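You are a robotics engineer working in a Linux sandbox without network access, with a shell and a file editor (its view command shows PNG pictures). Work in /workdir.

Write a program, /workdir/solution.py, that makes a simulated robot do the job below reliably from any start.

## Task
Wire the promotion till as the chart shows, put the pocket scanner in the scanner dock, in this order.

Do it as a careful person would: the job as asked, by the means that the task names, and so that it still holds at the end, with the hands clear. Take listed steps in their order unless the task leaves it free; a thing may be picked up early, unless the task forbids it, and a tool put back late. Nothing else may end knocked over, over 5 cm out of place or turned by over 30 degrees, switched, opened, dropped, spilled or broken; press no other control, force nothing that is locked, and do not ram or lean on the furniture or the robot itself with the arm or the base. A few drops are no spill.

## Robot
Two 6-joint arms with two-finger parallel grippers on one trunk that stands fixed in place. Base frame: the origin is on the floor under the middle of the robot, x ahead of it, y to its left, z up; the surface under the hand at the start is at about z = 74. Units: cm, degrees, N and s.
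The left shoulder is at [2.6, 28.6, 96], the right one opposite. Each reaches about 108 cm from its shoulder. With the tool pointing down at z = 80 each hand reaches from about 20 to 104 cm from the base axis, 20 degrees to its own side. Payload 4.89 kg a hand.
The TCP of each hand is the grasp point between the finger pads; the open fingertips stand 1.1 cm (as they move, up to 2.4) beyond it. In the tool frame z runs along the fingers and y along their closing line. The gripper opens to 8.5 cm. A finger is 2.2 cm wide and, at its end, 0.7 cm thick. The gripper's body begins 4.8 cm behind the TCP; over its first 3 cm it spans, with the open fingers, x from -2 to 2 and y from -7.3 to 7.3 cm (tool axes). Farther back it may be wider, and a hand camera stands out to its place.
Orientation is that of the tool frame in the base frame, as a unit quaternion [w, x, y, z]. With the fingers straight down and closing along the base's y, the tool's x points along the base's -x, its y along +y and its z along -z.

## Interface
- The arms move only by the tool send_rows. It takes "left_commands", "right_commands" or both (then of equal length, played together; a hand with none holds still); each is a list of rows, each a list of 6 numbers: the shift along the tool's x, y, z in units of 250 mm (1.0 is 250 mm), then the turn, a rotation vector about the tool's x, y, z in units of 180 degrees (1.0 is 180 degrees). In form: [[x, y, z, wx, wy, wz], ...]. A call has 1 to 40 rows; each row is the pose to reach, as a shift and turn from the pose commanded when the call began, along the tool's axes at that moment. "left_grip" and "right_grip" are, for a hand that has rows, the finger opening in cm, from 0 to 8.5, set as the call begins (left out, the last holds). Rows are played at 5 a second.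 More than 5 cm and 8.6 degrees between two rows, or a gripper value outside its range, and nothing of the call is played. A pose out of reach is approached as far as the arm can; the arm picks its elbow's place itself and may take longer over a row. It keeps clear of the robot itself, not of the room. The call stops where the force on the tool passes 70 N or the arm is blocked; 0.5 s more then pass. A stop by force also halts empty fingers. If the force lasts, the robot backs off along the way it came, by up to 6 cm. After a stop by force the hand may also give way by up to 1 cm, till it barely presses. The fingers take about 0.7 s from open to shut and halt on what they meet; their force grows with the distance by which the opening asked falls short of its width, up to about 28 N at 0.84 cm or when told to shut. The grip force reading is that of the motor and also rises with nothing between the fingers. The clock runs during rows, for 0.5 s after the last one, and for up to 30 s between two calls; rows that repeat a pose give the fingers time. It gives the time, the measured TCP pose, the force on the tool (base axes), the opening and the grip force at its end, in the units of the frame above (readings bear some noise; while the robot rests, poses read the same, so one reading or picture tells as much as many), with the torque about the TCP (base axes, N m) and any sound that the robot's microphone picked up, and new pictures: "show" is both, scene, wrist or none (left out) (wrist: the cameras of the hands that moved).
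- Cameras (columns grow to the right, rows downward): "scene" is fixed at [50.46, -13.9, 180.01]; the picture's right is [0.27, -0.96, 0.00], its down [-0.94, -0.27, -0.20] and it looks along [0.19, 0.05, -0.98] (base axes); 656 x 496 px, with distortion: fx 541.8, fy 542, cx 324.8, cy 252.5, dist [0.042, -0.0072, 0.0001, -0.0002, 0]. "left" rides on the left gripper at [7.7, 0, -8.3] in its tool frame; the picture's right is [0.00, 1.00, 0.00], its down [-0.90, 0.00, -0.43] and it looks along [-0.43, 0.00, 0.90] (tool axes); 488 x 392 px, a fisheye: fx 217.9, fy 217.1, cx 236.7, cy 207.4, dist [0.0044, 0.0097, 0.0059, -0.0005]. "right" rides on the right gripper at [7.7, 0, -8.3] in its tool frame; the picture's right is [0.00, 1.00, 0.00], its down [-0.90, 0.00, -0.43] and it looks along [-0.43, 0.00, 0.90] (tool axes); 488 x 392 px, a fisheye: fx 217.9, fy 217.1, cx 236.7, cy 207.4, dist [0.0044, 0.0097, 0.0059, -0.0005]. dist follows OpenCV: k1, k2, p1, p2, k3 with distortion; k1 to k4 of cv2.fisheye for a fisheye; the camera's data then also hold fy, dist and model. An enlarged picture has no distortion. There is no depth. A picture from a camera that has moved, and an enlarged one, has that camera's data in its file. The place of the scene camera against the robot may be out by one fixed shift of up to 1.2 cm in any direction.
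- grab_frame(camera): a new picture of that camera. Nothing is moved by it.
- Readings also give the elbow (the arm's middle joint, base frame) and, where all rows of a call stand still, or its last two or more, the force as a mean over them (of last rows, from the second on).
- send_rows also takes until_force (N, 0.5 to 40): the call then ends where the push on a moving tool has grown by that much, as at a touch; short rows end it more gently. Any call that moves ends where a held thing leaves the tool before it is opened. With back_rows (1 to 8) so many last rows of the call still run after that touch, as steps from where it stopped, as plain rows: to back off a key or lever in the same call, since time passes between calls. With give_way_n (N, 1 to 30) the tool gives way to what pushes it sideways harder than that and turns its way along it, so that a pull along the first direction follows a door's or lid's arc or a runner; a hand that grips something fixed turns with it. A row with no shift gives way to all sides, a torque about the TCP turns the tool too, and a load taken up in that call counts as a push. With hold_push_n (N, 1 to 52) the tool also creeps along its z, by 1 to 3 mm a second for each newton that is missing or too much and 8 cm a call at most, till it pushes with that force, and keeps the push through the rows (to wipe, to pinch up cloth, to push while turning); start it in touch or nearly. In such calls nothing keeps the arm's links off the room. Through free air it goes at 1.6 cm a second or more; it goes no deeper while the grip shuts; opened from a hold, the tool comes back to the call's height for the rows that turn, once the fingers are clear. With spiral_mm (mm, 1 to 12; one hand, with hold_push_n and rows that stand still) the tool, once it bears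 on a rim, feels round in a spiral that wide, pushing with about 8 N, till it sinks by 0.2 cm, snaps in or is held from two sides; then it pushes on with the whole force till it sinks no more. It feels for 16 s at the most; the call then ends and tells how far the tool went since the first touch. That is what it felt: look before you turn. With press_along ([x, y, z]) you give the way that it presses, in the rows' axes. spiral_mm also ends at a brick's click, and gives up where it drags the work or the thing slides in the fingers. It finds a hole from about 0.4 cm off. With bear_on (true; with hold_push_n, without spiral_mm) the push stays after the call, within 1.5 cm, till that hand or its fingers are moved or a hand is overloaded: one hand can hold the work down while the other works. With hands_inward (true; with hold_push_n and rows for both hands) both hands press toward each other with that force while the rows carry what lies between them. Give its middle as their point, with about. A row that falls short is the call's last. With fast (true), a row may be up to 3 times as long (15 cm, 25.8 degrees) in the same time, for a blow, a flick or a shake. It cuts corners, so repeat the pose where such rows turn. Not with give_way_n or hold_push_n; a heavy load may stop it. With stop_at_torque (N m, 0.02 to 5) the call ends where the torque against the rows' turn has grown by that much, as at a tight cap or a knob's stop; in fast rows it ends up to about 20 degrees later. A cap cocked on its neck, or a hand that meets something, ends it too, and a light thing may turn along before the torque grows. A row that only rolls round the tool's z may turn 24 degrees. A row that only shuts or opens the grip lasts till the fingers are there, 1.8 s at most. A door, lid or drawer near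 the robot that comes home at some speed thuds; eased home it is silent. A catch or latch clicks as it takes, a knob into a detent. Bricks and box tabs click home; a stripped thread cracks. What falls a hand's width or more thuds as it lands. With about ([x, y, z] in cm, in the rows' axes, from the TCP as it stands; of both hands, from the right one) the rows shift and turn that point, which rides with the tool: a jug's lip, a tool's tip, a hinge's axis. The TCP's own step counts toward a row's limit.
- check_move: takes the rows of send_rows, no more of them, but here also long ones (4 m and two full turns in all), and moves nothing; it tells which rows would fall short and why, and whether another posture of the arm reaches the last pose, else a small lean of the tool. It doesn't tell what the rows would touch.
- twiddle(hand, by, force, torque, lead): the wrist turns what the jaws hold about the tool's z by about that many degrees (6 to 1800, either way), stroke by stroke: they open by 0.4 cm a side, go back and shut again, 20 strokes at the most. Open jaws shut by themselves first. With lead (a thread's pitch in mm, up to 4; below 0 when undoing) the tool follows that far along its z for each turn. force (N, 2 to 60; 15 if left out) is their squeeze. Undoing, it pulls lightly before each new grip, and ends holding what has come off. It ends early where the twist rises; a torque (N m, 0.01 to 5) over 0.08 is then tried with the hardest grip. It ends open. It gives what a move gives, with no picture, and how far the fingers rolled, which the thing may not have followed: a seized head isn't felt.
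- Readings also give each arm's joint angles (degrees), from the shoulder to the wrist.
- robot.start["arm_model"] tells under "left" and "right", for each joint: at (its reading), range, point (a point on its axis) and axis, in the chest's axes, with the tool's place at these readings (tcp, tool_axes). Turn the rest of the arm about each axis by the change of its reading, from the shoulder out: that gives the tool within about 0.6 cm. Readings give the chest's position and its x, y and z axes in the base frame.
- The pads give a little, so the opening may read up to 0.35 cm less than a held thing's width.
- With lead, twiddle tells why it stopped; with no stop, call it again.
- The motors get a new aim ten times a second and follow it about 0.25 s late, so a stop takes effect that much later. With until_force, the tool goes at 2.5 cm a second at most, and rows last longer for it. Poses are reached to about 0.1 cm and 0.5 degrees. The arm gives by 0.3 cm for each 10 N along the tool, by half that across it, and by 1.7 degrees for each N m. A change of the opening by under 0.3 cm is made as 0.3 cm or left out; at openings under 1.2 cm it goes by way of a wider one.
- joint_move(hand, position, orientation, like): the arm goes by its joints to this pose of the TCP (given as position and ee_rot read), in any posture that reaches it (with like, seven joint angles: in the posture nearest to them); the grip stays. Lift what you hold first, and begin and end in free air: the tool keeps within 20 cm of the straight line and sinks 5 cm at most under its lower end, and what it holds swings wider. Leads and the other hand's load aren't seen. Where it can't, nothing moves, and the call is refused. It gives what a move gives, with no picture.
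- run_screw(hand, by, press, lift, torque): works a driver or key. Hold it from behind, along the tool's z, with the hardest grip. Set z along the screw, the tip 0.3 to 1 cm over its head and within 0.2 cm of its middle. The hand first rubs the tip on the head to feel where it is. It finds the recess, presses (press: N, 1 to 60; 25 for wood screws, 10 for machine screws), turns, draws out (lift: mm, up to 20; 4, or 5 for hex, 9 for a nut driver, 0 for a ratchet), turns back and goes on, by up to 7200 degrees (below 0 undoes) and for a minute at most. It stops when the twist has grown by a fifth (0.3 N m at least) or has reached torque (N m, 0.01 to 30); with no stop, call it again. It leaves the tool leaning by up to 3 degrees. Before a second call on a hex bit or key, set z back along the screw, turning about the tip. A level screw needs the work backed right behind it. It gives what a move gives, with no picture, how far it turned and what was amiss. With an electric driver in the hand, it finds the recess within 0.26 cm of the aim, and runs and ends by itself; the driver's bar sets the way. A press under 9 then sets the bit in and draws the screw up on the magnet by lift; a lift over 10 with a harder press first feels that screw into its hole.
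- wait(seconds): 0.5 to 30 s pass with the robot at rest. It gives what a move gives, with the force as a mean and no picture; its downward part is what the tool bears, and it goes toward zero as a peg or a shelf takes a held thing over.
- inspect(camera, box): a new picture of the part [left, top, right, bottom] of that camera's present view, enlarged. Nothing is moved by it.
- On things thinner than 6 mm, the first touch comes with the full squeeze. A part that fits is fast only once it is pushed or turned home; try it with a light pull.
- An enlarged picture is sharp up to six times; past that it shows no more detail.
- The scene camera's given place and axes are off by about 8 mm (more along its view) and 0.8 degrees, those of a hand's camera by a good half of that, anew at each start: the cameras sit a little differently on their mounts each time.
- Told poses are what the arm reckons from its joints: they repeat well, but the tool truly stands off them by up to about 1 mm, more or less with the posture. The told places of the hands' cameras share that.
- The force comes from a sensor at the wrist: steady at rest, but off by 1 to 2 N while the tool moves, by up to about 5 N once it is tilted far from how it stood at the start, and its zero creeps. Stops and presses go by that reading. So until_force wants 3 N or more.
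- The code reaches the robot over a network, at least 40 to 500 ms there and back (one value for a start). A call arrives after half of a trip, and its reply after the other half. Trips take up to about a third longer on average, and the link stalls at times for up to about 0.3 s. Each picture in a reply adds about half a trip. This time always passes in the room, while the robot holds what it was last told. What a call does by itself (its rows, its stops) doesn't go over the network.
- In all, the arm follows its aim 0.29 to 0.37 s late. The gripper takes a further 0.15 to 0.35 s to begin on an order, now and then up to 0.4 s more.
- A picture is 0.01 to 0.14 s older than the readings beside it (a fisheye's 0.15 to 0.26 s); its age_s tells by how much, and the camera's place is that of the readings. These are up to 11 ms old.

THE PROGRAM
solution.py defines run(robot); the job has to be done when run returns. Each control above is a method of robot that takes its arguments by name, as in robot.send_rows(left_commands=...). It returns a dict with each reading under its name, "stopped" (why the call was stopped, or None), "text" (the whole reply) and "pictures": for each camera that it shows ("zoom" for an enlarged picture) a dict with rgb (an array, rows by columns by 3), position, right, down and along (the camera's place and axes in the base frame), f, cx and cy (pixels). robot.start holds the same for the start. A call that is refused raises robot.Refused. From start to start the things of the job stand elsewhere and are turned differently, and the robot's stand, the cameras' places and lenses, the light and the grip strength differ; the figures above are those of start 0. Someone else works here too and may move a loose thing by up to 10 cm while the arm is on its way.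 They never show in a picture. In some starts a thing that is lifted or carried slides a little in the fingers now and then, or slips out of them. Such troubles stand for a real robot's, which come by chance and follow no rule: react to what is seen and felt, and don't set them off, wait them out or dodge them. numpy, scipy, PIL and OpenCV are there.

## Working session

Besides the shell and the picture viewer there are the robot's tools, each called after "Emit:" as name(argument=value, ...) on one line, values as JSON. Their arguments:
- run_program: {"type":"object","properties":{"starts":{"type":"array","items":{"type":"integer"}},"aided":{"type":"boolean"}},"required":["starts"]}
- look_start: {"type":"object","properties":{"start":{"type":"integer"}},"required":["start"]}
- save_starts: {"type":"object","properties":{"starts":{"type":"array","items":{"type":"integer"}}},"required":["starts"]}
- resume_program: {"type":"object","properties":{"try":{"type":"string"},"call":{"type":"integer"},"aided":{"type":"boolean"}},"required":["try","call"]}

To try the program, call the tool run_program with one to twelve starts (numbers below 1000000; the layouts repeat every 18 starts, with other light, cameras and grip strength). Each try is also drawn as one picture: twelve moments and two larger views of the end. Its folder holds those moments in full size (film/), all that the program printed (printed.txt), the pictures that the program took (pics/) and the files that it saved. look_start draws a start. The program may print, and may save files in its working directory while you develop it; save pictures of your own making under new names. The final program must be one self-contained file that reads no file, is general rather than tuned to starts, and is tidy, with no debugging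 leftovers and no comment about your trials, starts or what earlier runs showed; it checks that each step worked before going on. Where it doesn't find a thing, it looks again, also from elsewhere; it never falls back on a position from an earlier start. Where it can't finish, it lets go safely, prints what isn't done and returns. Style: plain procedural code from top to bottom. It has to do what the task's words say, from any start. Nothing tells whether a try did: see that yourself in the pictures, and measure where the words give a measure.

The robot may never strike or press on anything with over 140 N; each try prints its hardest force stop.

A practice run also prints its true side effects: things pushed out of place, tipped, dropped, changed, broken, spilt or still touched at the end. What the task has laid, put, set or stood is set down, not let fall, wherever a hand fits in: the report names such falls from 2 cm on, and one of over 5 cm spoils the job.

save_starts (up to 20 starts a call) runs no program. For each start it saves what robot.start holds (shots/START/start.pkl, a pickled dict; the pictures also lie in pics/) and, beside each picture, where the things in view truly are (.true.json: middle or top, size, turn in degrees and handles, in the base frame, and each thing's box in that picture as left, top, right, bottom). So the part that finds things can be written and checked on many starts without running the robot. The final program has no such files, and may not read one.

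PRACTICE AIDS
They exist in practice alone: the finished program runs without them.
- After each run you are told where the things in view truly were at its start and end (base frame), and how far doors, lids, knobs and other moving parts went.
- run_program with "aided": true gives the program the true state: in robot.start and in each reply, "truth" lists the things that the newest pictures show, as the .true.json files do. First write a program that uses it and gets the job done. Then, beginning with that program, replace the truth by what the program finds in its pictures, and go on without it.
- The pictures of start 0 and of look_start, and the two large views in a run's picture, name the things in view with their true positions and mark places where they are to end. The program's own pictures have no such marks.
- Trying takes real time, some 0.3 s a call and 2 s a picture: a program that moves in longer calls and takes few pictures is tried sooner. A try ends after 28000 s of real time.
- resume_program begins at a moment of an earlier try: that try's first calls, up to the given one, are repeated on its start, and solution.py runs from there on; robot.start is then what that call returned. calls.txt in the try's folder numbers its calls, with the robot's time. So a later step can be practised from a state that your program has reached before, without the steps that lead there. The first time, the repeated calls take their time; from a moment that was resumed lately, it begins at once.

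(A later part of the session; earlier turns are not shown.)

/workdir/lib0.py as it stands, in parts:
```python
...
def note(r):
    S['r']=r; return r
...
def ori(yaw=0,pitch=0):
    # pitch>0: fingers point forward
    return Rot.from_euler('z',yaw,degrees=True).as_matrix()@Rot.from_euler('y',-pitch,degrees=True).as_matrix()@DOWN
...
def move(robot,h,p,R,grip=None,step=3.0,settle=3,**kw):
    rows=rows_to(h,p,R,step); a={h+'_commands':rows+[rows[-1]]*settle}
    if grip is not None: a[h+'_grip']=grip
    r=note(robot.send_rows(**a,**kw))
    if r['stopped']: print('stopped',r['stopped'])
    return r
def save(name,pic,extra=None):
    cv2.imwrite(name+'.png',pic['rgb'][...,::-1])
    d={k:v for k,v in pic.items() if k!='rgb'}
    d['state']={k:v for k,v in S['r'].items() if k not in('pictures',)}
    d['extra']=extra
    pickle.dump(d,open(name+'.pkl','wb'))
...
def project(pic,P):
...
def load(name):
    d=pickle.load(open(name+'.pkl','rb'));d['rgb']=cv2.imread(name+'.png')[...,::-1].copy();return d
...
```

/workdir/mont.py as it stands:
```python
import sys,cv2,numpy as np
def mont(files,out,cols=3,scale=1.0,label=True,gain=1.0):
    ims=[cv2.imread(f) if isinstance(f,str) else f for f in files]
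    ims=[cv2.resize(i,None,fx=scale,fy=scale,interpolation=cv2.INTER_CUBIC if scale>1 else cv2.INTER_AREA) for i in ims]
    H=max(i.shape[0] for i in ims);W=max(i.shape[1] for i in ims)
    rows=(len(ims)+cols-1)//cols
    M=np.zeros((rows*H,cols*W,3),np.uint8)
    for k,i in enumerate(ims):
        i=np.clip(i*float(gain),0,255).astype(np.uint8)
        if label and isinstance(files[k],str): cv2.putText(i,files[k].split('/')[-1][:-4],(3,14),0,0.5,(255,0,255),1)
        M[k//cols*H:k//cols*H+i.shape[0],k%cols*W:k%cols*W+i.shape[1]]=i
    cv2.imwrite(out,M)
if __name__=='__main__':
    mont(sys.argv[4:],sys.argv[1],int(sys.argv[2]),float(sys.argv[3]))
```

```bash
cd /workdir; R=$(ls -d runs/*|tail -1); cat $R/printed.txt | sed "s/'size': [^]]*], //g; s/'name': //g; s/ M \[[^]]*\]//; s/\[\] \[\]//" | cut -c1-250; python3 -c "
from mont import *
R='$R/'
mont([R+n+s+'.png' for s in ['z','ez'] for n in 'yellow13 yellow23 green2 white0 red-14'.split() ],'v/a.png',5,.75,gain=1.4)
"
```

```text
{'yellow plug', 'centre': [72.2, 13.5, 74.6], 'yaw': -67.0, 'tilt': 90, 'foot_top_z': [74.0, 75.2]}
down 10.4 [71.23 13.08 76.75] [  0.1 -14.6  23. ] F [0.0, -0.1, 0.9] gap 3.19 0.1 
shut 12.2 [71.23 13.08 76.75] [  0.1 -14.6  23. ] F [0.1, -0.3, 0.7] gap 1.59 27.9 
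{'yellow plug', 'centre': [72.2, 13.5, 76.8], 'yaw': -67.0, 'tilt': 91, 'foot_top_z': [76.1, 77.4]}
loc [-0.38119424  0.          2.26848695]
pre 16.4 [76.39 11.32 79.09] [ -0.1 -14.9   0.3] F [-0.4, 0.2, 0.2] gap 1.59 28.1 
[{'yellow plug', 'centre': [77.5, 11.4, 77.0], 'yaw': -90.0, 'tilt': 90, 'foot_top_z': [76.3, 77.6]}, {'yellow plug', 'centre': [68.4, 23.5, 74.6], 'yaw': -51.0, 'tilt': 90, 'foot_top_z': [74.0, 75.2]}]
near 18.2 [77.09 11.35 79.05] [ -0.1 -14.9  -0.3] F [-0.4, 0.0, 0.2] gap 1.59 27.9 
push0 19.5 [77.25 11.38 79.06] [ -0.1 -14.9  -0.3] F [-0.6, 0.0, -0.1] gap 1.59 27.7 
push1 20.7 [77.36 11.4  79.05] [ -0.1 -14.9  -0.3] F [-0.4, 0.2, -0.2] gap 1.59 27.5 
push2 21.9 [77.51 11.38 79.11] [ -0.1 -15.1  -0.3] F [-2.1, 0.0, 1.9] gap 1.59 28.0 
push3 23.1 [77.61 11.34 79.11] [ -0.1 -15.1  -0.3] F [-3.3, 0.1, 3.0] gap 1.59 27.3 
push4 24.3 [77.69 11.37 79.1 ] [ -0.1 -14.9  -0.3] F [-4.3, -0.2, 3.2] gap 1.59 28.2 
push5 25.5 [77.93 11.35 79.12] [ -0.1 -15.1  -0.3] F [-0.7, -0.1, 2.6] gap 1.59 28.2 
push6 26.7 [77.94 11.36 79.12] [ -0.1 -15.1  -0.3] F [-2.9, -0.2, 2.9] gap 1.59 27.7 
push7 27.9 [78.09 11.34 79.1 ] [  0.  -14.9  -0.4] F [-8.1, 1.1, 3.6] gap 1.59 27.8 
push8 29.1 [78.14 11.34 79.11] [  0.  -14.8  -0.4] F [-10.4, 1.4, 3.6] gap 1.59 28.0 
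push9 30.3 [78.21 11.34 79.14] [  0.  -14.7  -0.4] F [-12.5, 1.0, 4.4] gap 1.59 27.6 
push10 31.5 [78.27 11.35 79.11] [  0.  -14.6  -0.4] F [-14.7, 0.6, 4.8] gap 1.59 27.9 
push11 32.7 [78.29 11.35 79.12] [  0.  -14.5  -0.4] F [-16.1, 0.3, 4.9] gap 1.59 28.0 
push12 33.8 [78.7  11.35 79.12] [  0.  -14.7  -0.2] F [-10.5, 1.1, 3.7] gap 1.59 27.4 ['heard: snap'] ['heard']
open 36.0 [78.7  11.36 79.12] [  0.  -14.7  -0.2] F [-0.5, 0.0, 0.4] gap 2.61 0.1 
[{'yellow plug', 'centre': [79.8, 11.4, 77.0], 'yaw': -90.0, 'tilt': 90, 'foot_top_z': [76.4, 77.6]}, {'yellow plug', 'centre': [68.6, 23.5, 74.6], 'yaw': -38.0, 'tilt': 90, 'foot_top_z': [74.0, 75.2]}]
{'yellow plug', 'centre': [68.6, 23.5, 74.6], 'yaw': -38.0, 'tilt': 90, 'foot_top_z': [74.0, 75.2]}
down 46.3 [67.96 22.6  76.78] [  0.  -15.1  52.2] F [-0.1, 0.6, 0.2] gap 3.19 0.0 
shut 48.3 [67.96 22.6  76.8 ] [  0.  -15.1  52.2] F [0.0, 0.3, 0.9] gap 1.59 27.7 
{'yellow plug', 'centre': [68.6, 23.6, 76.7], 'yaw': -38.0, 'tilt': 90, 'foot_top_z': [76.1, 77.3]}
loc [-0.37475318  0.          2.36970394]
pre 53.3 [76.29 22.35 79.11] [ -0.1 -15.1   0. ] F [-0.2, -0.3, 0.1] gap 1.59 27.8 
[{'yellow plug', 'centre': [79.8, 11.4, 77.0], 'yaw': -90.0, 'tilt': 90, 'foot_top_z': [76.4, 77.6]}, {'yellow plug', 'centre': [77.4, 22.4, 76.9], 'yaw': -90.0, 'tilt': 90, 'foot_top_z': [76.3, 77.6]}]
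near 55.1 [77.15 22.39 79.19] [ -0.1 -15.1   0. ] F [-0.2, 0.4, -0.1] gap 1.59 27.7 
push0 56.3 [77.24 22.43 79.17] [ -0.1 -15.1   0. ] F [0.1, -0.1, 0.6] gap 1.59 28.6 
push1 57.5 [77.45 22.4  79.14] [ -0.1 -15.1   0. ] F [-0.6, -0.1, 0.0] gap 1.59 27.6 
push2 58.7 [77.51 22.45 79.19] [ -0.1 -15.1   0. ] F [-1.0, -0.3, 0.5] gap 1.59 27.3 
push3 59.9 [77.66 22.43 79.19] [ -0.  -14.9   0.1] F [-4.3, 1.4, 0.6] gap 1.59 27.5 
push4 61.1 [77.72 22.43 79.18] [ -0.  -14.9   0.1] F [-6.1, 1.4, 1.3] gap 1.59 27.9 
push5 62.2 [77.96 22.45 79.2 ] [  0.  -15.1   0. ] F [-4.0, 0.7, 1.1] gap 1.59 27.8 
push6 63.4 [78.01 22.44 79.2 ] [  0.  -14.8   0. ] F [-6.3, 1.3, 1.9] gap 1.59 28.2 
push7 64.6 [78.09 22.47 79.19] [  0.  -14.7   0. ] F [-8.3, 1.4, 2.7] gap 1.59 27.7 
push8 65.8 [78.11 22.47 79.19] [  0.  -14.7   0. ] F [-9.4, 1.1, 3.1] gap 1.59 28.2 
push9 67.0 [78.19 22.45 79.21] [  0.1 -14.5   0.1] F [-13.2, 3.2, 3.2] gap 1.59 28.0 
push10 68.2 [78.26 22.45 79.2 ] [  0.1 -14.4   0.1] F [-15.9, 2.5, 3.3] gap 1.59 27.2 
push11 69.4 [78.64 22.44 79.19] [  0.  -14.8   0. ] F [-10.0, 1.4, 2.7] gap 1.59 28.1 ['heard: snap'] ['heard']
open 71.6 [78.64 22.44 79.19] [  0.  -14.8   0. ] F [-0.7, -0.1, 0.3] gap 2.61 0.1 
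[{'yellow plug', 'centre': [79.8, 11.4, 77.0], 'yaw': -90.0, 'tilt': 90, 'foot_top_z': [76.4, 77.6]}, {'yellow plug', 'centre': [79.8, 22.5, 77.0], 'yaw': -90.0, 'tilt': 90, 'foot_top_z': [76.4, 77.6]}]
{'green plug', 'centre': [67.7, 2.3, 74.9], 'yaw': -95.0, 'tilt': 90, 'foot_top_z': [74.0, 75.8]}
down 81.8 [66.81  2.34 76.68] [ -0.2 -15.   -5. ] F [-0.1, -0.2, 0.4] gap 3.19 0.0 
shut 83.7 [66.81  2.34 76.68] [ -0.2 -15.   -5. ] F [-0.3, -0.2, 0.5] gap 1.91 27.8 
{'green plug', 'centre': [67.7, 2.3, 77.1], 'yaw': -95.0, 'tilt': 90, 'foot_top_z': [76.2, 78.0]}
loc [-0.43001143  0.          1.99882725]
pre 88.5 [76.65  2.94 78.83] [  0.4 -15.1  -0. ] F [-0.3, 0.2, 0.2] gap 1.91 27.5 
[{'green plug', 'centre': [77.6, 3.0, 77.0], 'yaw': -90.0, 'tilt': 90, 'foot_top_z': [76.1, 77.9]}, {'green plug', 'centre': [66.5, 42.8, 74.6], 'yaw': -80.0, 'tilt': 90, 'foot_top_z': [74.0, 75.2]}]
near 90.3 [77.48  2.93 78.79] [ -0.1 -15.2   0.1] F [-0.4, 0.0, 0.0] gap 1.91 27.5 
push0 91.5 [77.65  2.98 78.79] [ -0.1 -15.2   0.1] F [-0.4, -0.1, 0.1] gap 1.91 27.7 
push1 92.7 [77.74  2.93 78.8 ] [ -0.  -15.2   0.2] F [-2.4, 1.5, 0.6] gap 1.91 27.7 
push2 93.9 [77.83  2.95 78.8 ] [ -0.2 -15.1   0. ] F [-3.5, -0.5, 0.4] gap 1.91 27.6 
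push3 95.1 [77.93  2.94 78.82] [ -0.1 -15.1   0.1] F [-4.9, 1.3, 0.8] gap 1.91 27.7 
push4 96.3 [78.    2.93 78.81] [ -0.  -14.9   0.1] F [-8.5, 1.9, 2.0] gap 1.91 28.1 
push5 97.4 [78.09  2.92 78.81] [ -0.  -14.9   0.1] F [-8.8, 2.0, 1.8] gap 1.91 27.8 
push6 98.6 [78.19  2.93 78.83] [ -0.  -14.8   0.1] F [-11.7, 2.2, 2.3] gap 1.91 27.8 
push7 99.8 [78.22  2.92 78.84] [ -0.  -14.7   0.1] F [-12.8, 2.1, 2.6] gap 1.91 27.9 
push8 101.0 [78.27  2.95 78.83] [ -0.  -14.6   0.1] F [-15.4, 2.0, 2.8] gap 1.91 28.3 
push9 102.2 [78.66  2.94 78.81] [ -0.  -14.9   0.1] F [-9.1, 1.3, 1.9] gap 1.91 28.3 ['heard: snap'] ['heard']
open 104.4 [78.66  2.94 78.81] [ -0.  -14.9   0.1] F [-0.5, 0.0, -0.3] gap 2.61 0.0 
[{'green plug', 'centre': [79.6, 3.0, 77.0], 'yaw': -90.0, 'tilt': 90, 'foot_top_z': [76.1, 77.9]}, {'green plug', 'centre': [66.5, 42.8, 74.6], 'yaw': -80.0, 'tilt': 90, 'foot_top_z': [74.0, 75.2]}]
{'white plug', 'centre': [74.7, 0.0, 74.6], 'yaw': -90.0, 'tilt': 90, 'foot_top_z': [74.0, 75.2]}
down 120.6 [ 7.384e+01 -3.000e-02  7.665e+01] [ -0.2 -15.2  -0.2] F [0.2, 0.3, 0.7] gap 3.25 0.0 
shut 122.4 [ 7.384e+01 -3.000e-02  7.666e+01] [ -0.2 -15.2  -0.2] F [0.3, 0.6, 0.6] gap 1.59 28.0 
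{'white plug', 'centre': [74.7, 0.0, 76.9], 'yaw': -89.0, 'tilt': 90, 'foot_top_z': [76.3, 77.5]}
loc [-0.34799238  0.          2.22521945]
pre 126.5 [76.79 -1.25 79.01] [ -0.3 -15.2  -0.1] F [0.0, 0.9, -0.3] gap 1.59 27.8 
[{'white plug', 'centre': [77.6, -1.3, 76.9], 'yaw': -90.0, 'tilt': 90, 'foot_top_z': [76.3, 77.6]}, {'white plug', 'centre': [74.4, -33.3, 74.6], 'yaw': -91.0, 'tilt': 90, 'foot_top_z': [74.0, 75.2]}]
near 128.3 [77.51 -1.26 79.01] [  0.3 -15.1  -0.3] F [-0.1, 0.6, 0.0] gap 1.59 28.0 
push0 129.5 [77.7  -1.27 79.01] [  0.2 -15.1  -0.4] F [-0.1, 0.9, -0.2] gap 1.59 27.8 
push1 130.7 [77.86 -1.29 79.08] [  0.3 -14.9  -0.3] F [-1.7, 1.3, 0.5] gap 1.59 28.1 
push2 131.9 [77.9  -1.3  79.09] [  0.2 -14.9  -0.4] F [-2.8, 0.1, -0.4] gap 1.59 28.5 
push3 133.1 [77.99 -1.29 79.09] [  0.3 -14.8  -0.1] F [-5.3, 1.2, 0.1] gap 1.59 27.5 
push4 134.2 [78.05 -1.26 79.1 ] [  0.2 -14.6  -0.1] F [-8.3, 0.7, 0.5] gap 1.59 27.7 
push5 135.4 [78.19 -1.24 79.08] [  0.3 -14.7  -0.1] F [-9.3, 0.1, 2.1] gap 1.59 28.0 
push6 136.6 [78.24 -1.24 79.1 ] [  0.2 -14.6  -0.1] F [-12.1, 0.7, 2.9] gap 1.59 27.4 
push7 137.8 [78.27 -1.24 79.1 ] [  0.2 -14.5  -0. ] F [-13.1, 0.7, 2.9] gap 1.59 27.6 
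push8 139.0 [78.67 -1.23 79.09] [  0.3 -14.8  -0.1] F [-8.1, 0.6, 2.7] gap 1.59 27.7 ['heard: snap'] ['heard']
open 141.2 [78.66 -1.23 79.09] [  0.3 -14.7  -0.1] F [-0.4, 0.5, 0.1] gap 2.61 0.1 
[{'white plug', 'centre': [79.5, -1.2, 77.0], 'yaw': -90.0, 'tilt': 90, 'foot_top_z': [76.4, 77.6]}, {'white plug', 'centre': [74.4, -33.3, 74.6], 'yaw': -91.0, 'tilt': 90, 'foot_top_z': [74.0, 75.2]}]
{'red plug', 'centre': [67.8, -14.9, 74.6], 'yaw': -55.0, 'tilt': 89, 'foot_top_z': [74.0, 75.3]}
down 151.2 [ 67.09 -15.4   76.72] [  0.1 -15.1  34.8] F [0.4, 0.6, -0.1] gap 3.19 0.1 
shut 153.0 [ 67.1  -15.39  76.72] [  0.2 -14.6  34.9] F [0.4, 0.6, -0.1] gap 1.59 28.2 
{'red plug', 'centre': [67.8, -14.9, 76.8], 'yaw': -55.0, 'tilt': 90, 'foot_top_z': [76.2, 77.4]}
loc [-0.33947511  0.          2.29686254]
pre 158.5 [76.72 -5.43 79.13] [ -0.  -15.5   0.1] F [0.0, 0.6, -0.5] gap 1.59 27.2 
[{'red plug', 'centre': [77.6, -5.4, 77.1], 'yaw': -90.0, 'tilt': 90, 'foot_top_z': [76.5, 77.7]}, {'red plug', 'centre': [74.4, -23.2, 74.6], 'yaw': -122.0, 'tilt': 90, 'foot_top_z': [74.0, 75.2]}]
near 160.3 [77.59 -5.5  79.08] [ -0.3 -14.9   0.1] F [0.2, 0.7, -0.1] gap 1.59 27.5 
push0 161.5 [77.75 -5.46 79.07] [ -0.3 -14.9   0.1] F [-0.3, 0.8, -0.2] gap 1.59 27.4 
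push1 162.7 [77.83 -5.49 79.08] [ -0.1 -14.9   0.3] F [-1.8, 1.6, 0.3] gap 1.59 27.7 
push2 163.8 [77.94 -5.45 79.09] [ -0.3 -14.8   0.1] F [-4.1, 0.3, 0.6] gap 1.59 28.0 
push3 165.0 [78.   -5.46 79.12] [ -0.1 -14.6   0.2] F [-7.2, 1.4, 1.1] gap 1.59 27.8 
push4 166.2 [78.04 -5.44 79.13] [ -0.1 -14.4   0.1] F [-9.1, 0.6, 1.7] gap 1.59 27.5 
push5 167.4 [78.18 -5.43 79.12] [ -0.2 -14.4   0.1] F [-9.4, -0.2, 1.9] gap 1.59 27.4 
push6 168.6 [78.24 -5.43 79.1 ] [ -0.1 -14.2   0.2] F [-11.9, 1.3, 1.9] gap 1.59 28.0 
push7 169.8 [78.29 -5.42 79.14] [ -0.2 -14.1   0.1] F [-14.8, 0.4, 2.0] gap 1.59 27.9 
push8 171.0 [78.7  -5.41 79.12] [ -0.2 -14.5   0.1] F [-8.5, 0.2, 1.7] gap 1.59 28.0 ['heard: snap'] ['heard']
open 173.2 [78.7  -5.41 79.13] [ -0.2 -14.5   0.1] F [0.1, 0.4, 0.0] gap 2.61 0.1 
[{'red plug', 'centre': [79.5, -5.4, 77.0], 'yaw': -90.0, 'tilt': 89, 'foot_top_z': [76.4, 77.6]}, {'red plug', 'centre': [74.5, -23.1, 74.6], 'yaw': -126.0, 'tilt': 90, 'foot_top_z': [74.0, 75.2]}]
```

View /workdir/v/a.png

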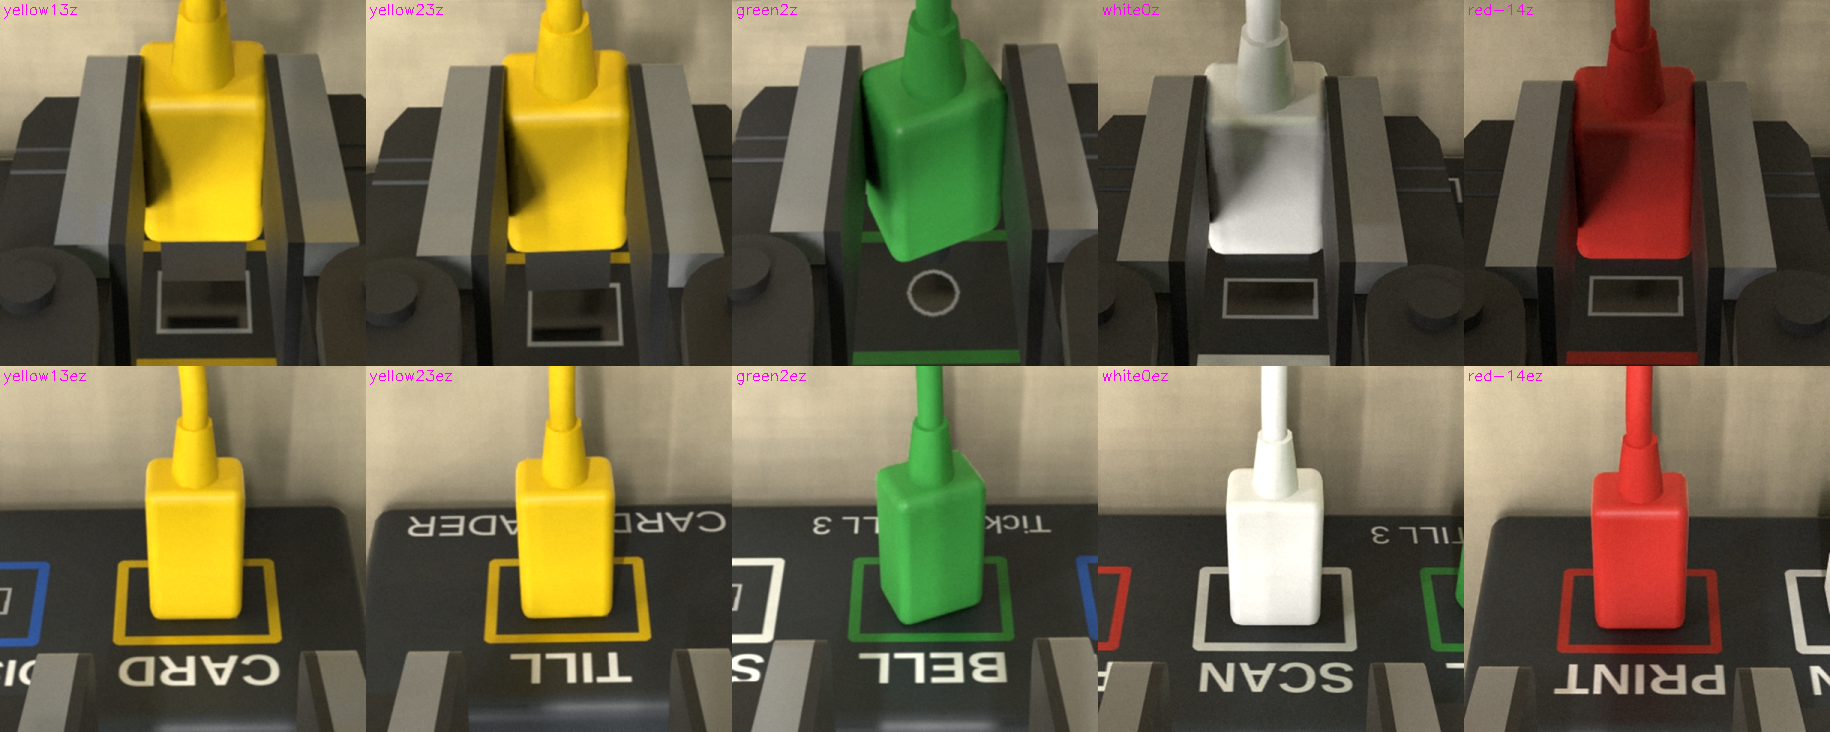

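```bash
cd /workdir; cat lib0.py > solution.py; cat >> solution.py <<'EOF'
def campose(target,dist,yaw,pitch,off=-8):
    R=ori(yaw,pitch); a=np.radians(25.4+off)
    d=R@np.array([-np.sin(a),0,np.cos(a)])
    return np.array(target)-d*dist-R@np.array([7.7,0,-8.3]),R
def run(robot):
    note(robot.start)
    for h,ys in (('right',(-2,-20,-38)),('left',(12,32,52))):
        if h=='right': move(robot,'left',[55,45,105],ori(),step=4.5)
        for y in ys:
            r=move(robot,h,[62,y,92],ori(0,35),grip=8.5,step=4.5,show='wrist')
            save(f'sv{y}',r['pictures'][h])
            save(f'sv{y}z',robot.inspect(camera=h,box=[130,110,344,270])['pictures']['zoom'])
    for h,y in (('right',-38),('right',-10),('left',45),('left',22)):
        if h=='left' and y==45: move(robot,'right',[55,-40,105],ori(),step=4.5)
        r=move(robot,h,[78,y,98],ori(0,0),step=4.5,show='wrist')
        save(f'top{y}',r['pictures'][h])
EOF
```

```text
(no output)
```

Emit:
run_program(starts=[1,4,7,12,15,17], aided=true)

```text
start 1: the program ran to its end; ended at 32 s after 18 calls; force stops 0; side effects: none; picture: runs/007_start1/film.png
truly, at the start (base frame, cm): yellow lead middle [74.0, 34.3, 74.3]; yellow plug middle [79.8, 28.4, 74.6], turned -93.0 degrees; yellow plug middle [80.6, 39.5, 74.6], turned -94.0 degrees; blue lead middle [74.5, 38.3, 74.3]; blue plug middle [79.2, 23.8, 74.6], turned -104.0 degrees; blue plug middle [87.1, 47.8, 74.6], turned -109.0 degrees; green lead middle [70.7, 36.7, 74.3]; green plug middle [85.7, 18.5, 74.6], turned -81.0 degrees; green plug middle [78.4, 58.9, 74.6], turned -80.0 degrees; white lead middle [75.9, -3.7, 74.3]; white plug middle [85.7, 12.8, 74.6], turned -90.0 degrees; white plug middle [85.6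, -20.5, 74.6], turned -90.0 degrees; red lead middle [76.2, 3.5, 74.3]; red plug middle [86.3, 3.8, 74.6], turned -131.0 degrees; red plug middle [75.6, -5.2, 74.6], turned -129.0 degrees; pocket scanner middle [80.0, -26.0, 79.0], turned 63.0 degrees
truly, at the end (base frame, cm): yellow lead middle [74.0, 34.3, 74.3]; yellow plug middle [79.8, 28.4, 74.6], turned -93.0 degrees; yellow plug middle [80.6, 39.5, 74.6], turned -94.0 degrees; blue lead middle [74.5, 38.3, 74.3]; blue plug middle [79.2, 23.8, 74.6], turned -104.0 degrees; blue plug middle [87.1, 47.8, 74.6], turned -109.0 degrees; green lead middle [70.7, 36.7, 74.3]; green plug middle [85.7, 18.5, 74.6], turned -81.0 degrees; green plug middle [78.4, 58.9, 74.6], turned -80.0 degrees; white lead middle [75.9, -3.7, 74.3]; white plug middle [85.7, 12.8, 74.6], turned -90.0 degrees; white plug middle [85.6, -20.5, 74.6], turned -90.0 degrees; red lead middle [76.2, 3.5, 74.3]; red plug middle [86.3, 3.8, 74.6], turned -131.0 degrees; red plug middle [75.6, -5.2, 74.6], turned -129.0 degrees; pocket scanner middle [80.0, -26.0, 79.0], turned 63.0 degrees

start 4: the program ran to its end; ended at 32 s after 18 calls; force stops 0; side effects: none; picture: runs/007_start4/film.png
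truly, at the start (base frame, cm): yellow lead middle [64.4, 21.1, 74.3]; yellow plug middle [71.0, 16.0, 74.6], turned -86.0 degrees; yellow plug middle [70.2, 27.1, 74.6], turned -86.0 degrees; blue lead middle [60.9, 24.5, 74.5]; blue plug middle [71.0, 11.5, 74.6], turned -89.0 degrees; blue plug middle [68.6, 37.8, 74.6], turned -89.0 degrees; green lead middle [61.5, 28.5, 74.2]; green plug middle [72.2, 7.9, 74.6], turned -91.0 degrees; green plug middle [73.2, 48.8, 74.6], turned -91.0 degrees; white lead middle [60.6, -15.5, 74.2]; white plug middle [66.5, 2.9, 74.6], turned -77.0 degrees; white plug middle [73.7, -29.6, 74.6], turned -77.0 degrees; red lead middle [65.5, -10.2, 74.3]; red plug middle [70.6, -2.2, 74.6], turned -81.0 degrees; red plug middle [72.9, -16.2, 74.6], turned -81.0 degrees; pocket scanner middle [76.4, -7.4, 79.0], turned -2.0 degrees
truly, at the end (base frame, cm): yellow lead middle [64.4, 21.1, 74.3]; yellow plug middle [71.0, 16.0, 74.6], turned -86.0 degrees; yellow plug middle [70.2, 27.1, 74.6], turned -86.0 degrees; blue lead middle [60.9, 24.5, 74.5]; blue plug middle [71.0, 11.5, 74.6], turned -89.0 degrees; blue plug middle [68.6, 37.8, 74.6], turned -89.0 degrees; green lead middle [61.5, 28.5, 74.2]; green plug middle [72.2, 7.9, 74.6], turned -91.0 degrees; green plug middle [73.2, 48.8, 74.6], turned -91.0 degrees; white lead middle [60.6, -15.5, 74.2]; white plug middle [66.5, 2.9, 74.6], turned -77.0 degrees; white plug middle [73.7, -29.6, 74.6], turned -77.0 degrees; red lead middle [65.5, -10.2, 74.3]; red plug middle [70.6, -2.2, 74.6], turned -81.0 degrees; red plug middle [72.9, -16.2, 74.6], turned -81.0 degrees; pocket scanner middle [76.4, -7.4, 79.0], turned -2.0 degrees

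start 7: the program ran to its end; ended at 31 s after 18 calls; force stops 0; side effects: none; picture: runs/007_start7/film.png
truly, at the start (base frame, cm): yellow lead middle [67.7, 24.8, 74.3]; yellow plug middle [74.9, 20.6, 74.6], turned -78.0 degrees; yellow plug middle [72.6, 31.5, 74.6], turned -78.0 degrees; blue lead middle [64.8, 23.0, 74.3]; blue plug middle [77.0, 12.7, 74.6], turned -75.0 degrees; blue plug middle [70.0, 38.1, 74.6], turned -75.0 degrees; green lead middle [58.5, 31.9, 73.8]; green plug middle [65.7, 9.6, 74.6], turned -101.0 degrees; green plug middle [73.6, 49.8, 74.6], turned -101.0 degrees; white lead middle [66.9, -11.1, 74.2]; white plug middle [76.5, 5.6, 74.6], turned -90.0 degrees; white plug middle [76.8, -27.7, 74.6], turned -90.0 degrees; red lead middle [64.4, -16.2, 74.6]; red plug middle [68.6, -7.7, 74.7], turned -75.0 degrees; red plug middle [72.4, -21.3, 74.6], turned -75.0 degrees; pocket scanner middle [86.7, -39.7, 79.0], turned 173.0 degrees
truly, at the end (base frame, cm): yellow lead middle [67.7, 24.8, 74.3]; yellow plug middle [74.9, 20.6, 74.6], turned -78.0 degrees; yellow plug middle [72.6, 31.5, 74.6], turned -78.0 degrees; blue lead middle [64.8, 23.0, 74.3]; blue plug middle [77.0, 12.7, 74.6], turned -75.0 degrees; blue plug middle [70.0, 38.1, 74.6], turned -75.0 degrees; green lead middle [58.5, 31.9, 73.8]; green plug middle [65.7, 9.6, 74.6], turned -101.0 degrees; green plug middle [73.6, 49.8, 74.6], turned -101.0 degrees; white lead middle [66.9, -11.1, 74.2]; white plug middle [76.5, 5.6, 74.6], turned -90.0 degrees; white plug middle [76.8, -27.7, 74.6], turned -90.0 degrees; red lead middle [64.4, -16.2, 74.6]; red plug middle [68.6, -7.7, 74.7], turned -75.0 degrees; red plug middle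 [72.4, -21.3, 74.6], turned -75.0 degrees; pocket scanner middle [86.7, -39.7, 79.0], turned 173.0 degrees

start 12: the program ran to its end; ended at 40 s after 18 calls; force stops 0; side effects: none; picture: runs/007_start12/film.png
truly, at the start (base frame, cm): yellow lead middle [66.3, 28.4, 74.3]; yellow plug middle [73.9, 24.9, 74.6], turned -73.0 degrees; yellow plug middle [70.7, 35.5, 74.6], turned -73.0 degrees; blue lead middle [64.9, 30.6, 74.3]; blue plug middle [76.5, 19.7, 74.6], turned -78.0 degrees; blue plug middle [70.9, 45.4, 74.6], turned -78.0 degrees; green lead middle [57.1, 37.0, 72.2]; green plug middle [65.3, 15.1, 74.7], turned -101.0 degrees; green plug middle [71.2, 55.5, 74.6], turned -94.0 degrees; white lead middle [59.9, -8.0, 74.2]; white plug middle [65.9, 10.3, 74.6], turned -78.0 degrees; white plug middle [72.9, -22.3, 74.6], turned -78.0 degrees; red lead middle [65.4, -9.0, 74.3]; red plug middle [67.0, 0.3, 74.6], turned -57.0 degrees; red plug middle [74.6, -11.5, 74.6], turned -57.0 degrees; pocket scanner middle [80.8, -0.6, 79.0], turned 128.0 degrees
truly, at the end (base frame, cm): yellow lead middle [66.3, 28.4, 74.3]; yellow plug middle [73.9, 24.9, 74.6], turned -73.0 degrees; yellow plug middle [70.7, 35.5, 74.6], turned -73.0 degrees; blue lead middle [64.9, 30.6, 74.3]; blue plug middle [76.5, 19.7, 74.6], turned -78.0 degrees; blue plug middle [70.9, 45.4, 74.6], turned -78.0 degrees; green lead middle [57.1, 37.0, 72.2]; green plug middle [65.3, 15.1, 74.7], turned -101.0 degrees; green plug middle [71.2, 55.5, 74.6], turned -94.0 degrees; white lead middle [59.9, -8.0, 74.2]; white plug middle [65.9, 10.3, 74.6], turned -78.0 degrees; white plug middle [72.9, -22.3, 74.6], turned -78.0 degrees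; red lead middle [65.4, -9.0, 74.3]; red plug middle [67.0, 0.3, 74.6], turned -57.0 degrees; red plug middle [74.6, -11.5, 74.6], turned -57.0 degrees; pocket scanner middle [80.8, -0.6, 79.0], turned 128.0 degrees

start 15: the program ran to its end; ended at 39 s after 18 calls; force stops 0; side effects: none; picture: runs/007_start15/film.png
truly, at the start (base frame, cm): yellow lead middle [67.9, 27.5, 74.5]; yellow plug middle [75.2, 23.3, 74.6], turned -79.0 degrees; yellow plug middle [72.9, 33.8, 74.6], turned -83.0 degrees; blue lead middle [68.6, 32.1, 74.3]; blue plug middle [73.5, 18.2, 74.6], turned -98.0 degrees; blue plug middle [81.4, 42.2, 74.6], turned -105.0 degrees; green lead middle [65.9, 33.1, 74.3]; green plug middle [80.7, 14.7, 74.6], turned -84.0 degrees; green plug middle [75.3, 55.3, 74.6], turned -78.0 degrees; white lead middle [74.2, -21.7, 74.3]; white plug middle [77.4, -1.0, 74.6], turned -74.0 degrees; white plug middle [86.8, -32.9, 74.6], turned -74.0 degrees; red lead middle [70.7, -3.8, 74.3]; red plug middle [76.0, 4.1, 74.6], turned -82.0 degrees; red plug middle [78.1, -9.8, 74.6], turned -82.0 degrees; pocket scanner middle [78.2, -34.7, 79.0], turned -56.0 degrees
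truly, at the end (base frame, cm): yellow lead middle [67.9, 27.5, 74.5]; yellow plug middle [75.2, 23.3, 74.6], turned -79.0 degrees; yellow plug middle [72.9, 33.8, 74.6], turned -83.0 degrees; blue lead middle [68.6, 32.1, 74.3]; blue plug middle [73.5, 18.2, 74.6], turned -98.0 degrees; blue plug middle [81.4, 42.2, 74.6], turned -105.0 degrees; green lead middle [65.9, 33.1, 74.3]; green plug middle [80.7, 14.7, 74.6], turned -84.0 degrees; green plug middle [75.3, 55.3, 74.6], turned -78.0 degrees; white lead middle [74.2, -21.7, 74.3]; white plug middle [77.4, -1.0, 74.6], turned -74.0 degrees; white plug middle [86.8, -32.9, 74.6], turned -74.0 degrees; red lead middle [70.7, -3.8, 74.3]; red plug middle [76.0, 4.1, 74.6], turned -82.0 degrees; red plug middle [78.1, -9.8, 74.6], turned -82.0 degrees; pocket scanner middle [78.2, -34.7, 79.0], turned -56.0 degrees

start 17: the program ran to its end; ended at 39 s after 18 calls; force stops 0; side effects: none; picture: runs/007_start17/film.png
truly, at the start (base frame, cm): yellow lead middle [75.7, 27.4, 74.3]; yellow plug middle [82.6, 22.5, 74.6], turned -84.0 degrees; yellow plug middle [81.3, 33.7, 74.6], turned -82.0 degrees; blue lead middle [72.4, 32.2, 74.3]; blue plug middle [80.7, 19.4, 74.6], turned -89.0 degrees; blue plug middle [82.7, 45.2, 74.6], turned -85.0 degrees; green lead middle [70.0, 35.5, 74.2]; green plug middle [77.3, 13.1, 74.6], turned -101.0 degrees; green plug middle [85.3, 53.3, 74.6], turned -101.0 degrees; white lead middle [81.8, -20.2, 74.2]; white plug middle [86.3, -1.4, 74.6], turned -73.0 degrees; white plug middle [96.0, -33.3, 74.6], turned -73.0 degrees; red lead middle [74.6, -3.2, 74.4]; red plug middle [81.2, 3.7, 74.6], turned -91.0 degrees; red plug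 middle [80.8, -10.4, 74.7], turned -91.0 degrees; pocket scanner middle [86.2, -18.0, 79.0], turned 18.0 degrees
truly, at the end (base frame, cm): yellow lead middle [75.7, 27.4, 74.3]; yellow plug middle [82.6, 22.5, 74.6], turned -84.0 degrees; yellow plug middle [81.3, 33.7, 74.6], turned -82.0 degrees; blue lead middle [72.4, 32.2, 74.3]; blue plug middle [80.7, 19.4, 74.6], turned -89.0 degrees; blue plug middle [82.7, 45.2, 74.6], turned -85.0 degrees; green lead middle [70.0, 35.5, 74.2]; green plug middle [77.3, 13.1, 74.6], turned -101.0 degrees; green plug middle [85.3, 53.3, 74.6], turned -101.0 degrees; white lead middle [81.8, -20.2, 74.2]; white plug middle [86.3, -1.4, 74.6], turned -73.0 degrees; white plug middle [96.0, -33.3, 74.6], turned -73.0 degrees; red lead middle [74.6, -3.2, 74.4]; red plug middle [81.2, 3.7, 74.6], turned -91.0 degrees; red plug middle [80.8, -10.4, 74.7], turned -91.0 degrees; pocket scanner middle [86.2, -18.0, 79.0], turned 18.0 degrees
```

```bash
cd /workdir; ls runs; cat runs/*start{1,4,7,12,15,17}/printed.txt;  python3 -c "
from mont import *
import glob
R=glob.glob('runs/*_start4')[0]+'/'
mont([R+f'sv{y}z.png' for y in (-38,-20,-2,12,32,52)]+[R+f'sv{y}.png' for y in (-20,32)]+[R+f'top{y}.png' for y in (-38,-10,22,45)],'v/a.png',4,1,gain=1.3)
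"
```

```text
002_start13
003_start0
004_start0
005_start0
006_start0
007_start1
007_start12
007_start15
007_start17
007_start4
007_start7
```

View /workdir/v/a.png

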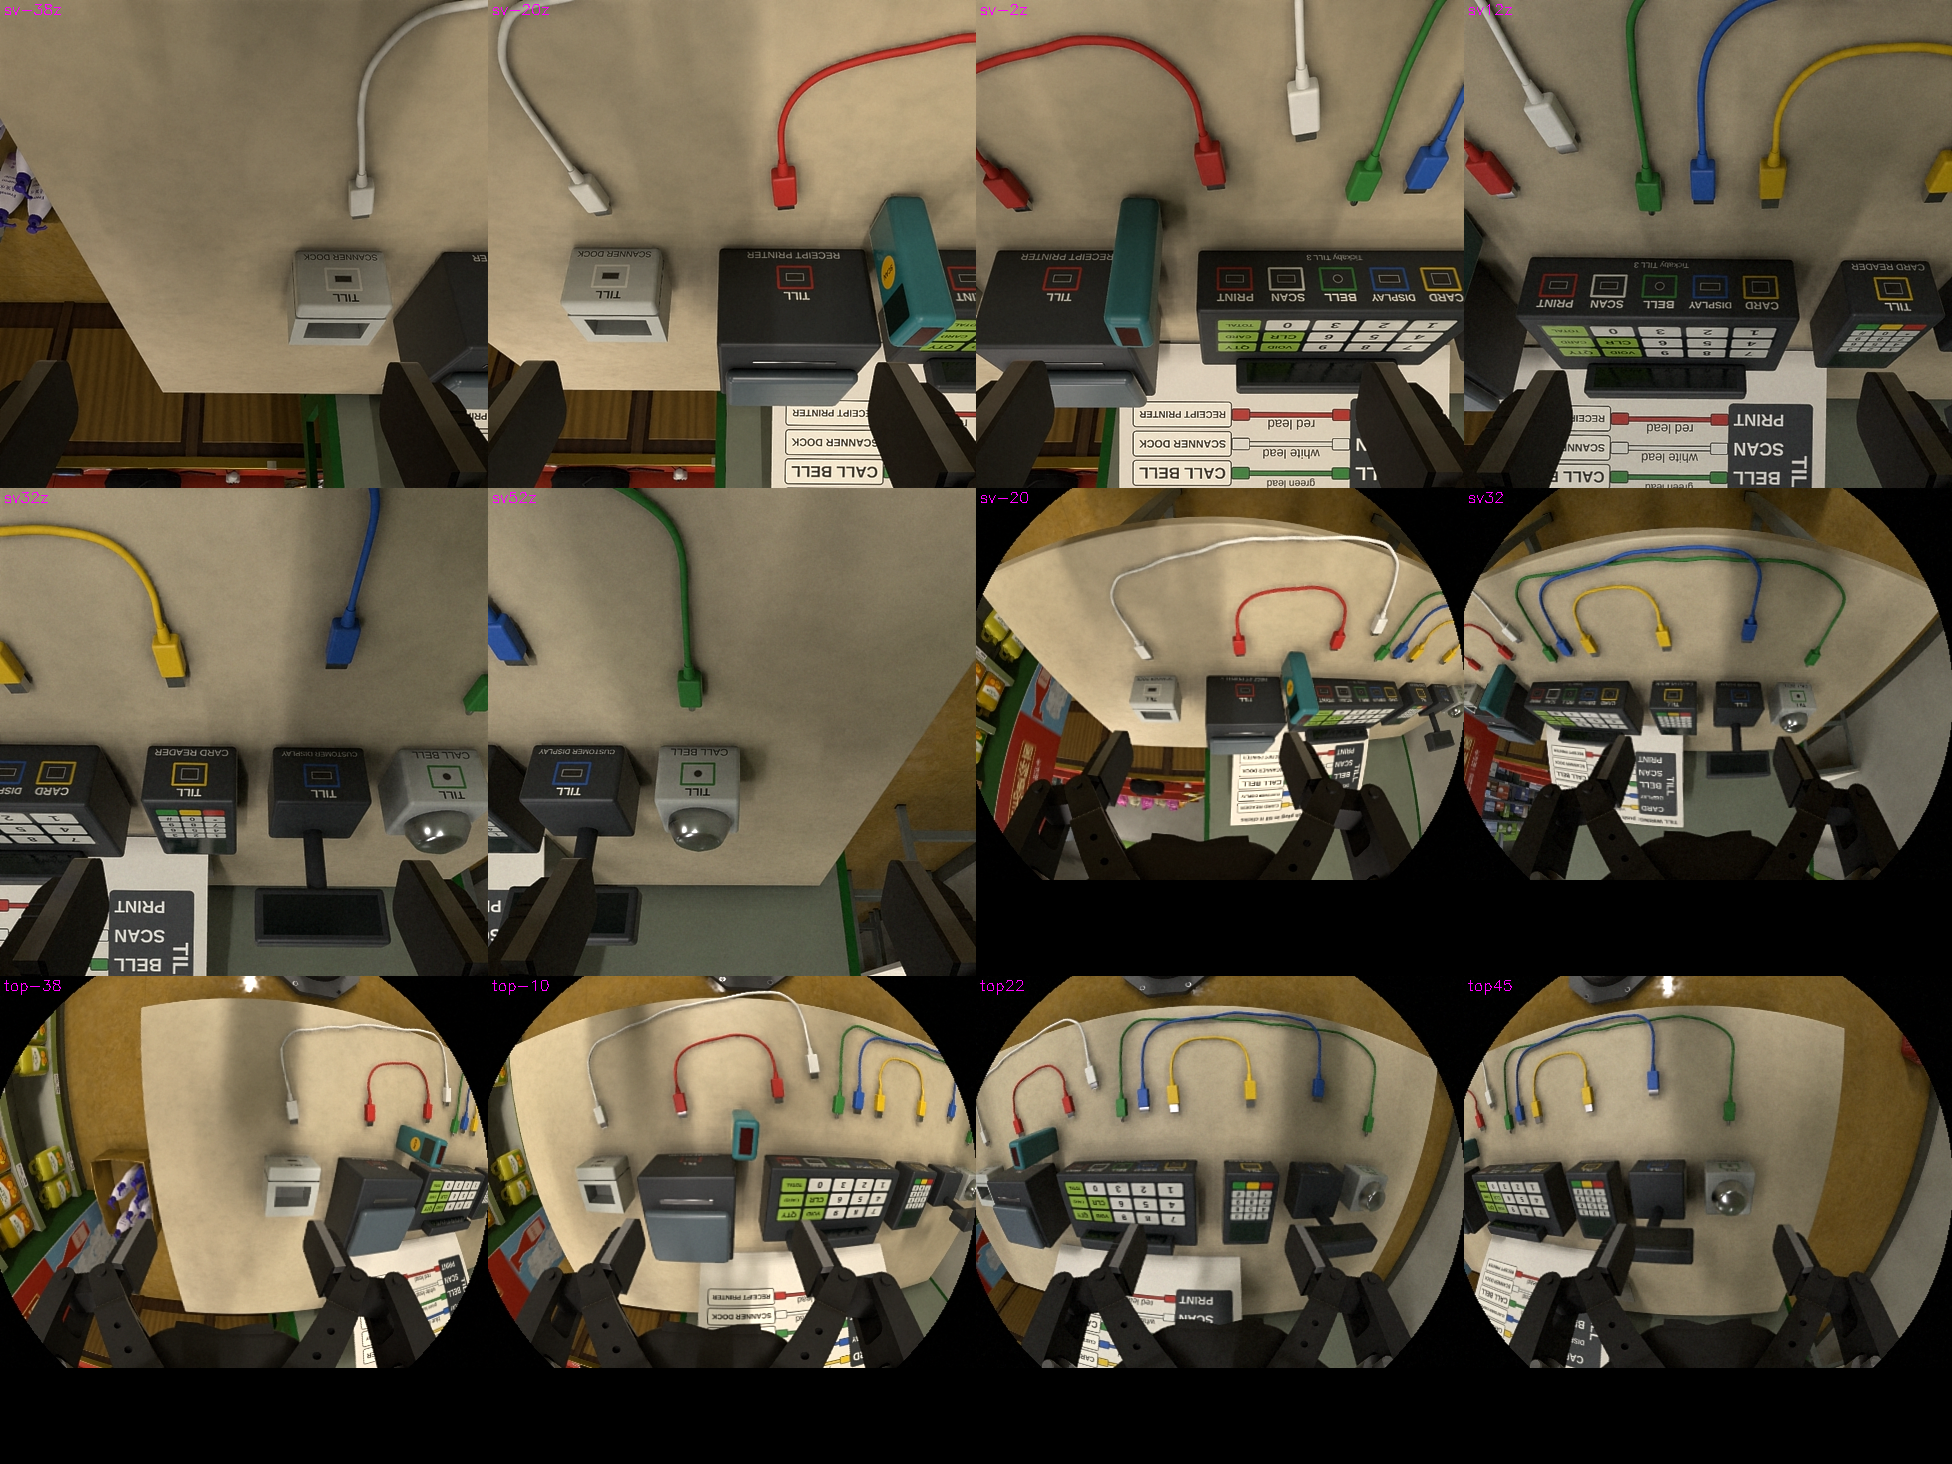

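```bash
cd /workdir; cat > col.py <<'EOF'
from lib0 import *
import json,collections
A=collections.defaultdict(list)
for i in range(18):
    d=pickle.load(open(f'shots/{i}/start.pkl','rb'))
    for h in('left','right'):
        pic=d['pictures'][h]; im=pic['rgb'].astype(np.float32)
        X,Y=np.meshgrid(np.arange(68,80,.3),pic['position'][1]+np.arange(-15,15,.3))
        uv=project(pic,np.stack([X,Y,0*X+74],-1)).astype(np.float32)
        T=cv2.remap(im,uv[...,0],uv[...,1],cv2.INTER_LINEAR).reshape(-1,3); t=np.median(T,0)
        c=T/t; c/=c.sum(1,keepdims=True); 
        A['table'].append(t); A['tabBR'].append(np.percentile(c[:,2]-c[:,0],[10,50,90]))
        for th in json.load(open(f'shots/{i}/pics/000_{h}.true.json'))['things']:
            if 'lead' in th['name'] or abs(th['centre'][1]-pic['position'][1])>20: continue
            u=project(pic,np.array(th['centre'])+[-.2,0,.5]); v=im[int(u[1]+.5),int(u[0]+.5)]/t
            A[th['name']].append(v)
np.set_printoptions(precision=2,suppress=True,linewidth=200)
for k,v in A.items():
    v=np.array(v); print(k,len(v),np.percentile(v,[3,25,50,75,97],axis=0).tolist().__repr__() if 0 else np.percentile(v,[3,50,97],axis=0).ravel(),'share',np.percentile(v/v.sum(1,keepdims=True),[3,50,97],axis=0).ravel())
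EOF
python3 col.py; python3 -c "
from mont import *
mont([f'shots/{i}/pics/000_right.png' for i in range(18)],'v/a.png',6,.65)"
```

```text
table 36 [119.49 108.73  91.57 150.75 148.47 128.42 185.6  182.92 159.65] share [0.34 0.34 0.27 0.37 0.34 0.29 0.38 0.35 0.31]
tabBR 36 [-0.04 -0.    0.   -0.01  0.    0.01 -0.    0.    0.06] share [ -4.72  -1.45 -17.68  -0.26   0.14   1.19  17.25   0.45   5.61]
yellow plug 36 [0.87 0.82 0.24 1.22 1.09 0.35 1.35 1.2  0.74] share [0.37 0.35 0.1  0.46 0.41 0.13 0.48 0.43 0.29]
blue plug 34 [0.2  0.25 0.25 0.29 0.52 1.11 0.64 0.71 1.4 ] share [0.12 0.26 0.34 0.16 0.27 0.58 0.33 0.33 0.62]
green plug 18 [0.16 0.26 0.14 0.35 0.76 0.45 0.66 0.96 0.78] share [0.21 0.37 0.21 0.23 0.48 0.29 0.3  0.53 0.32]
white plug 25 [0.76 0.78 0.87 1.23 1.31 1.5  1.37 1.46 1.71] share [0.3  0.32 0.36 0.3  0.32 0.37 0.32 0.33 0.38]
red plug 27 [0.89 0.3  0.31 0.96 0.35 0.37 1.12 0.71 0.72] share [0.42 0.19 0.2  0.58 0.21 0.22 0.6  0.29 0.29]
pocket scanner 16 [0.18 0.22 0.19 0.25 0.47 0.53 0.48 0.75 0.92] share [0.18 0.35 0.32 0.21 0.37 0.43 0.32 0.37 0.45]
```

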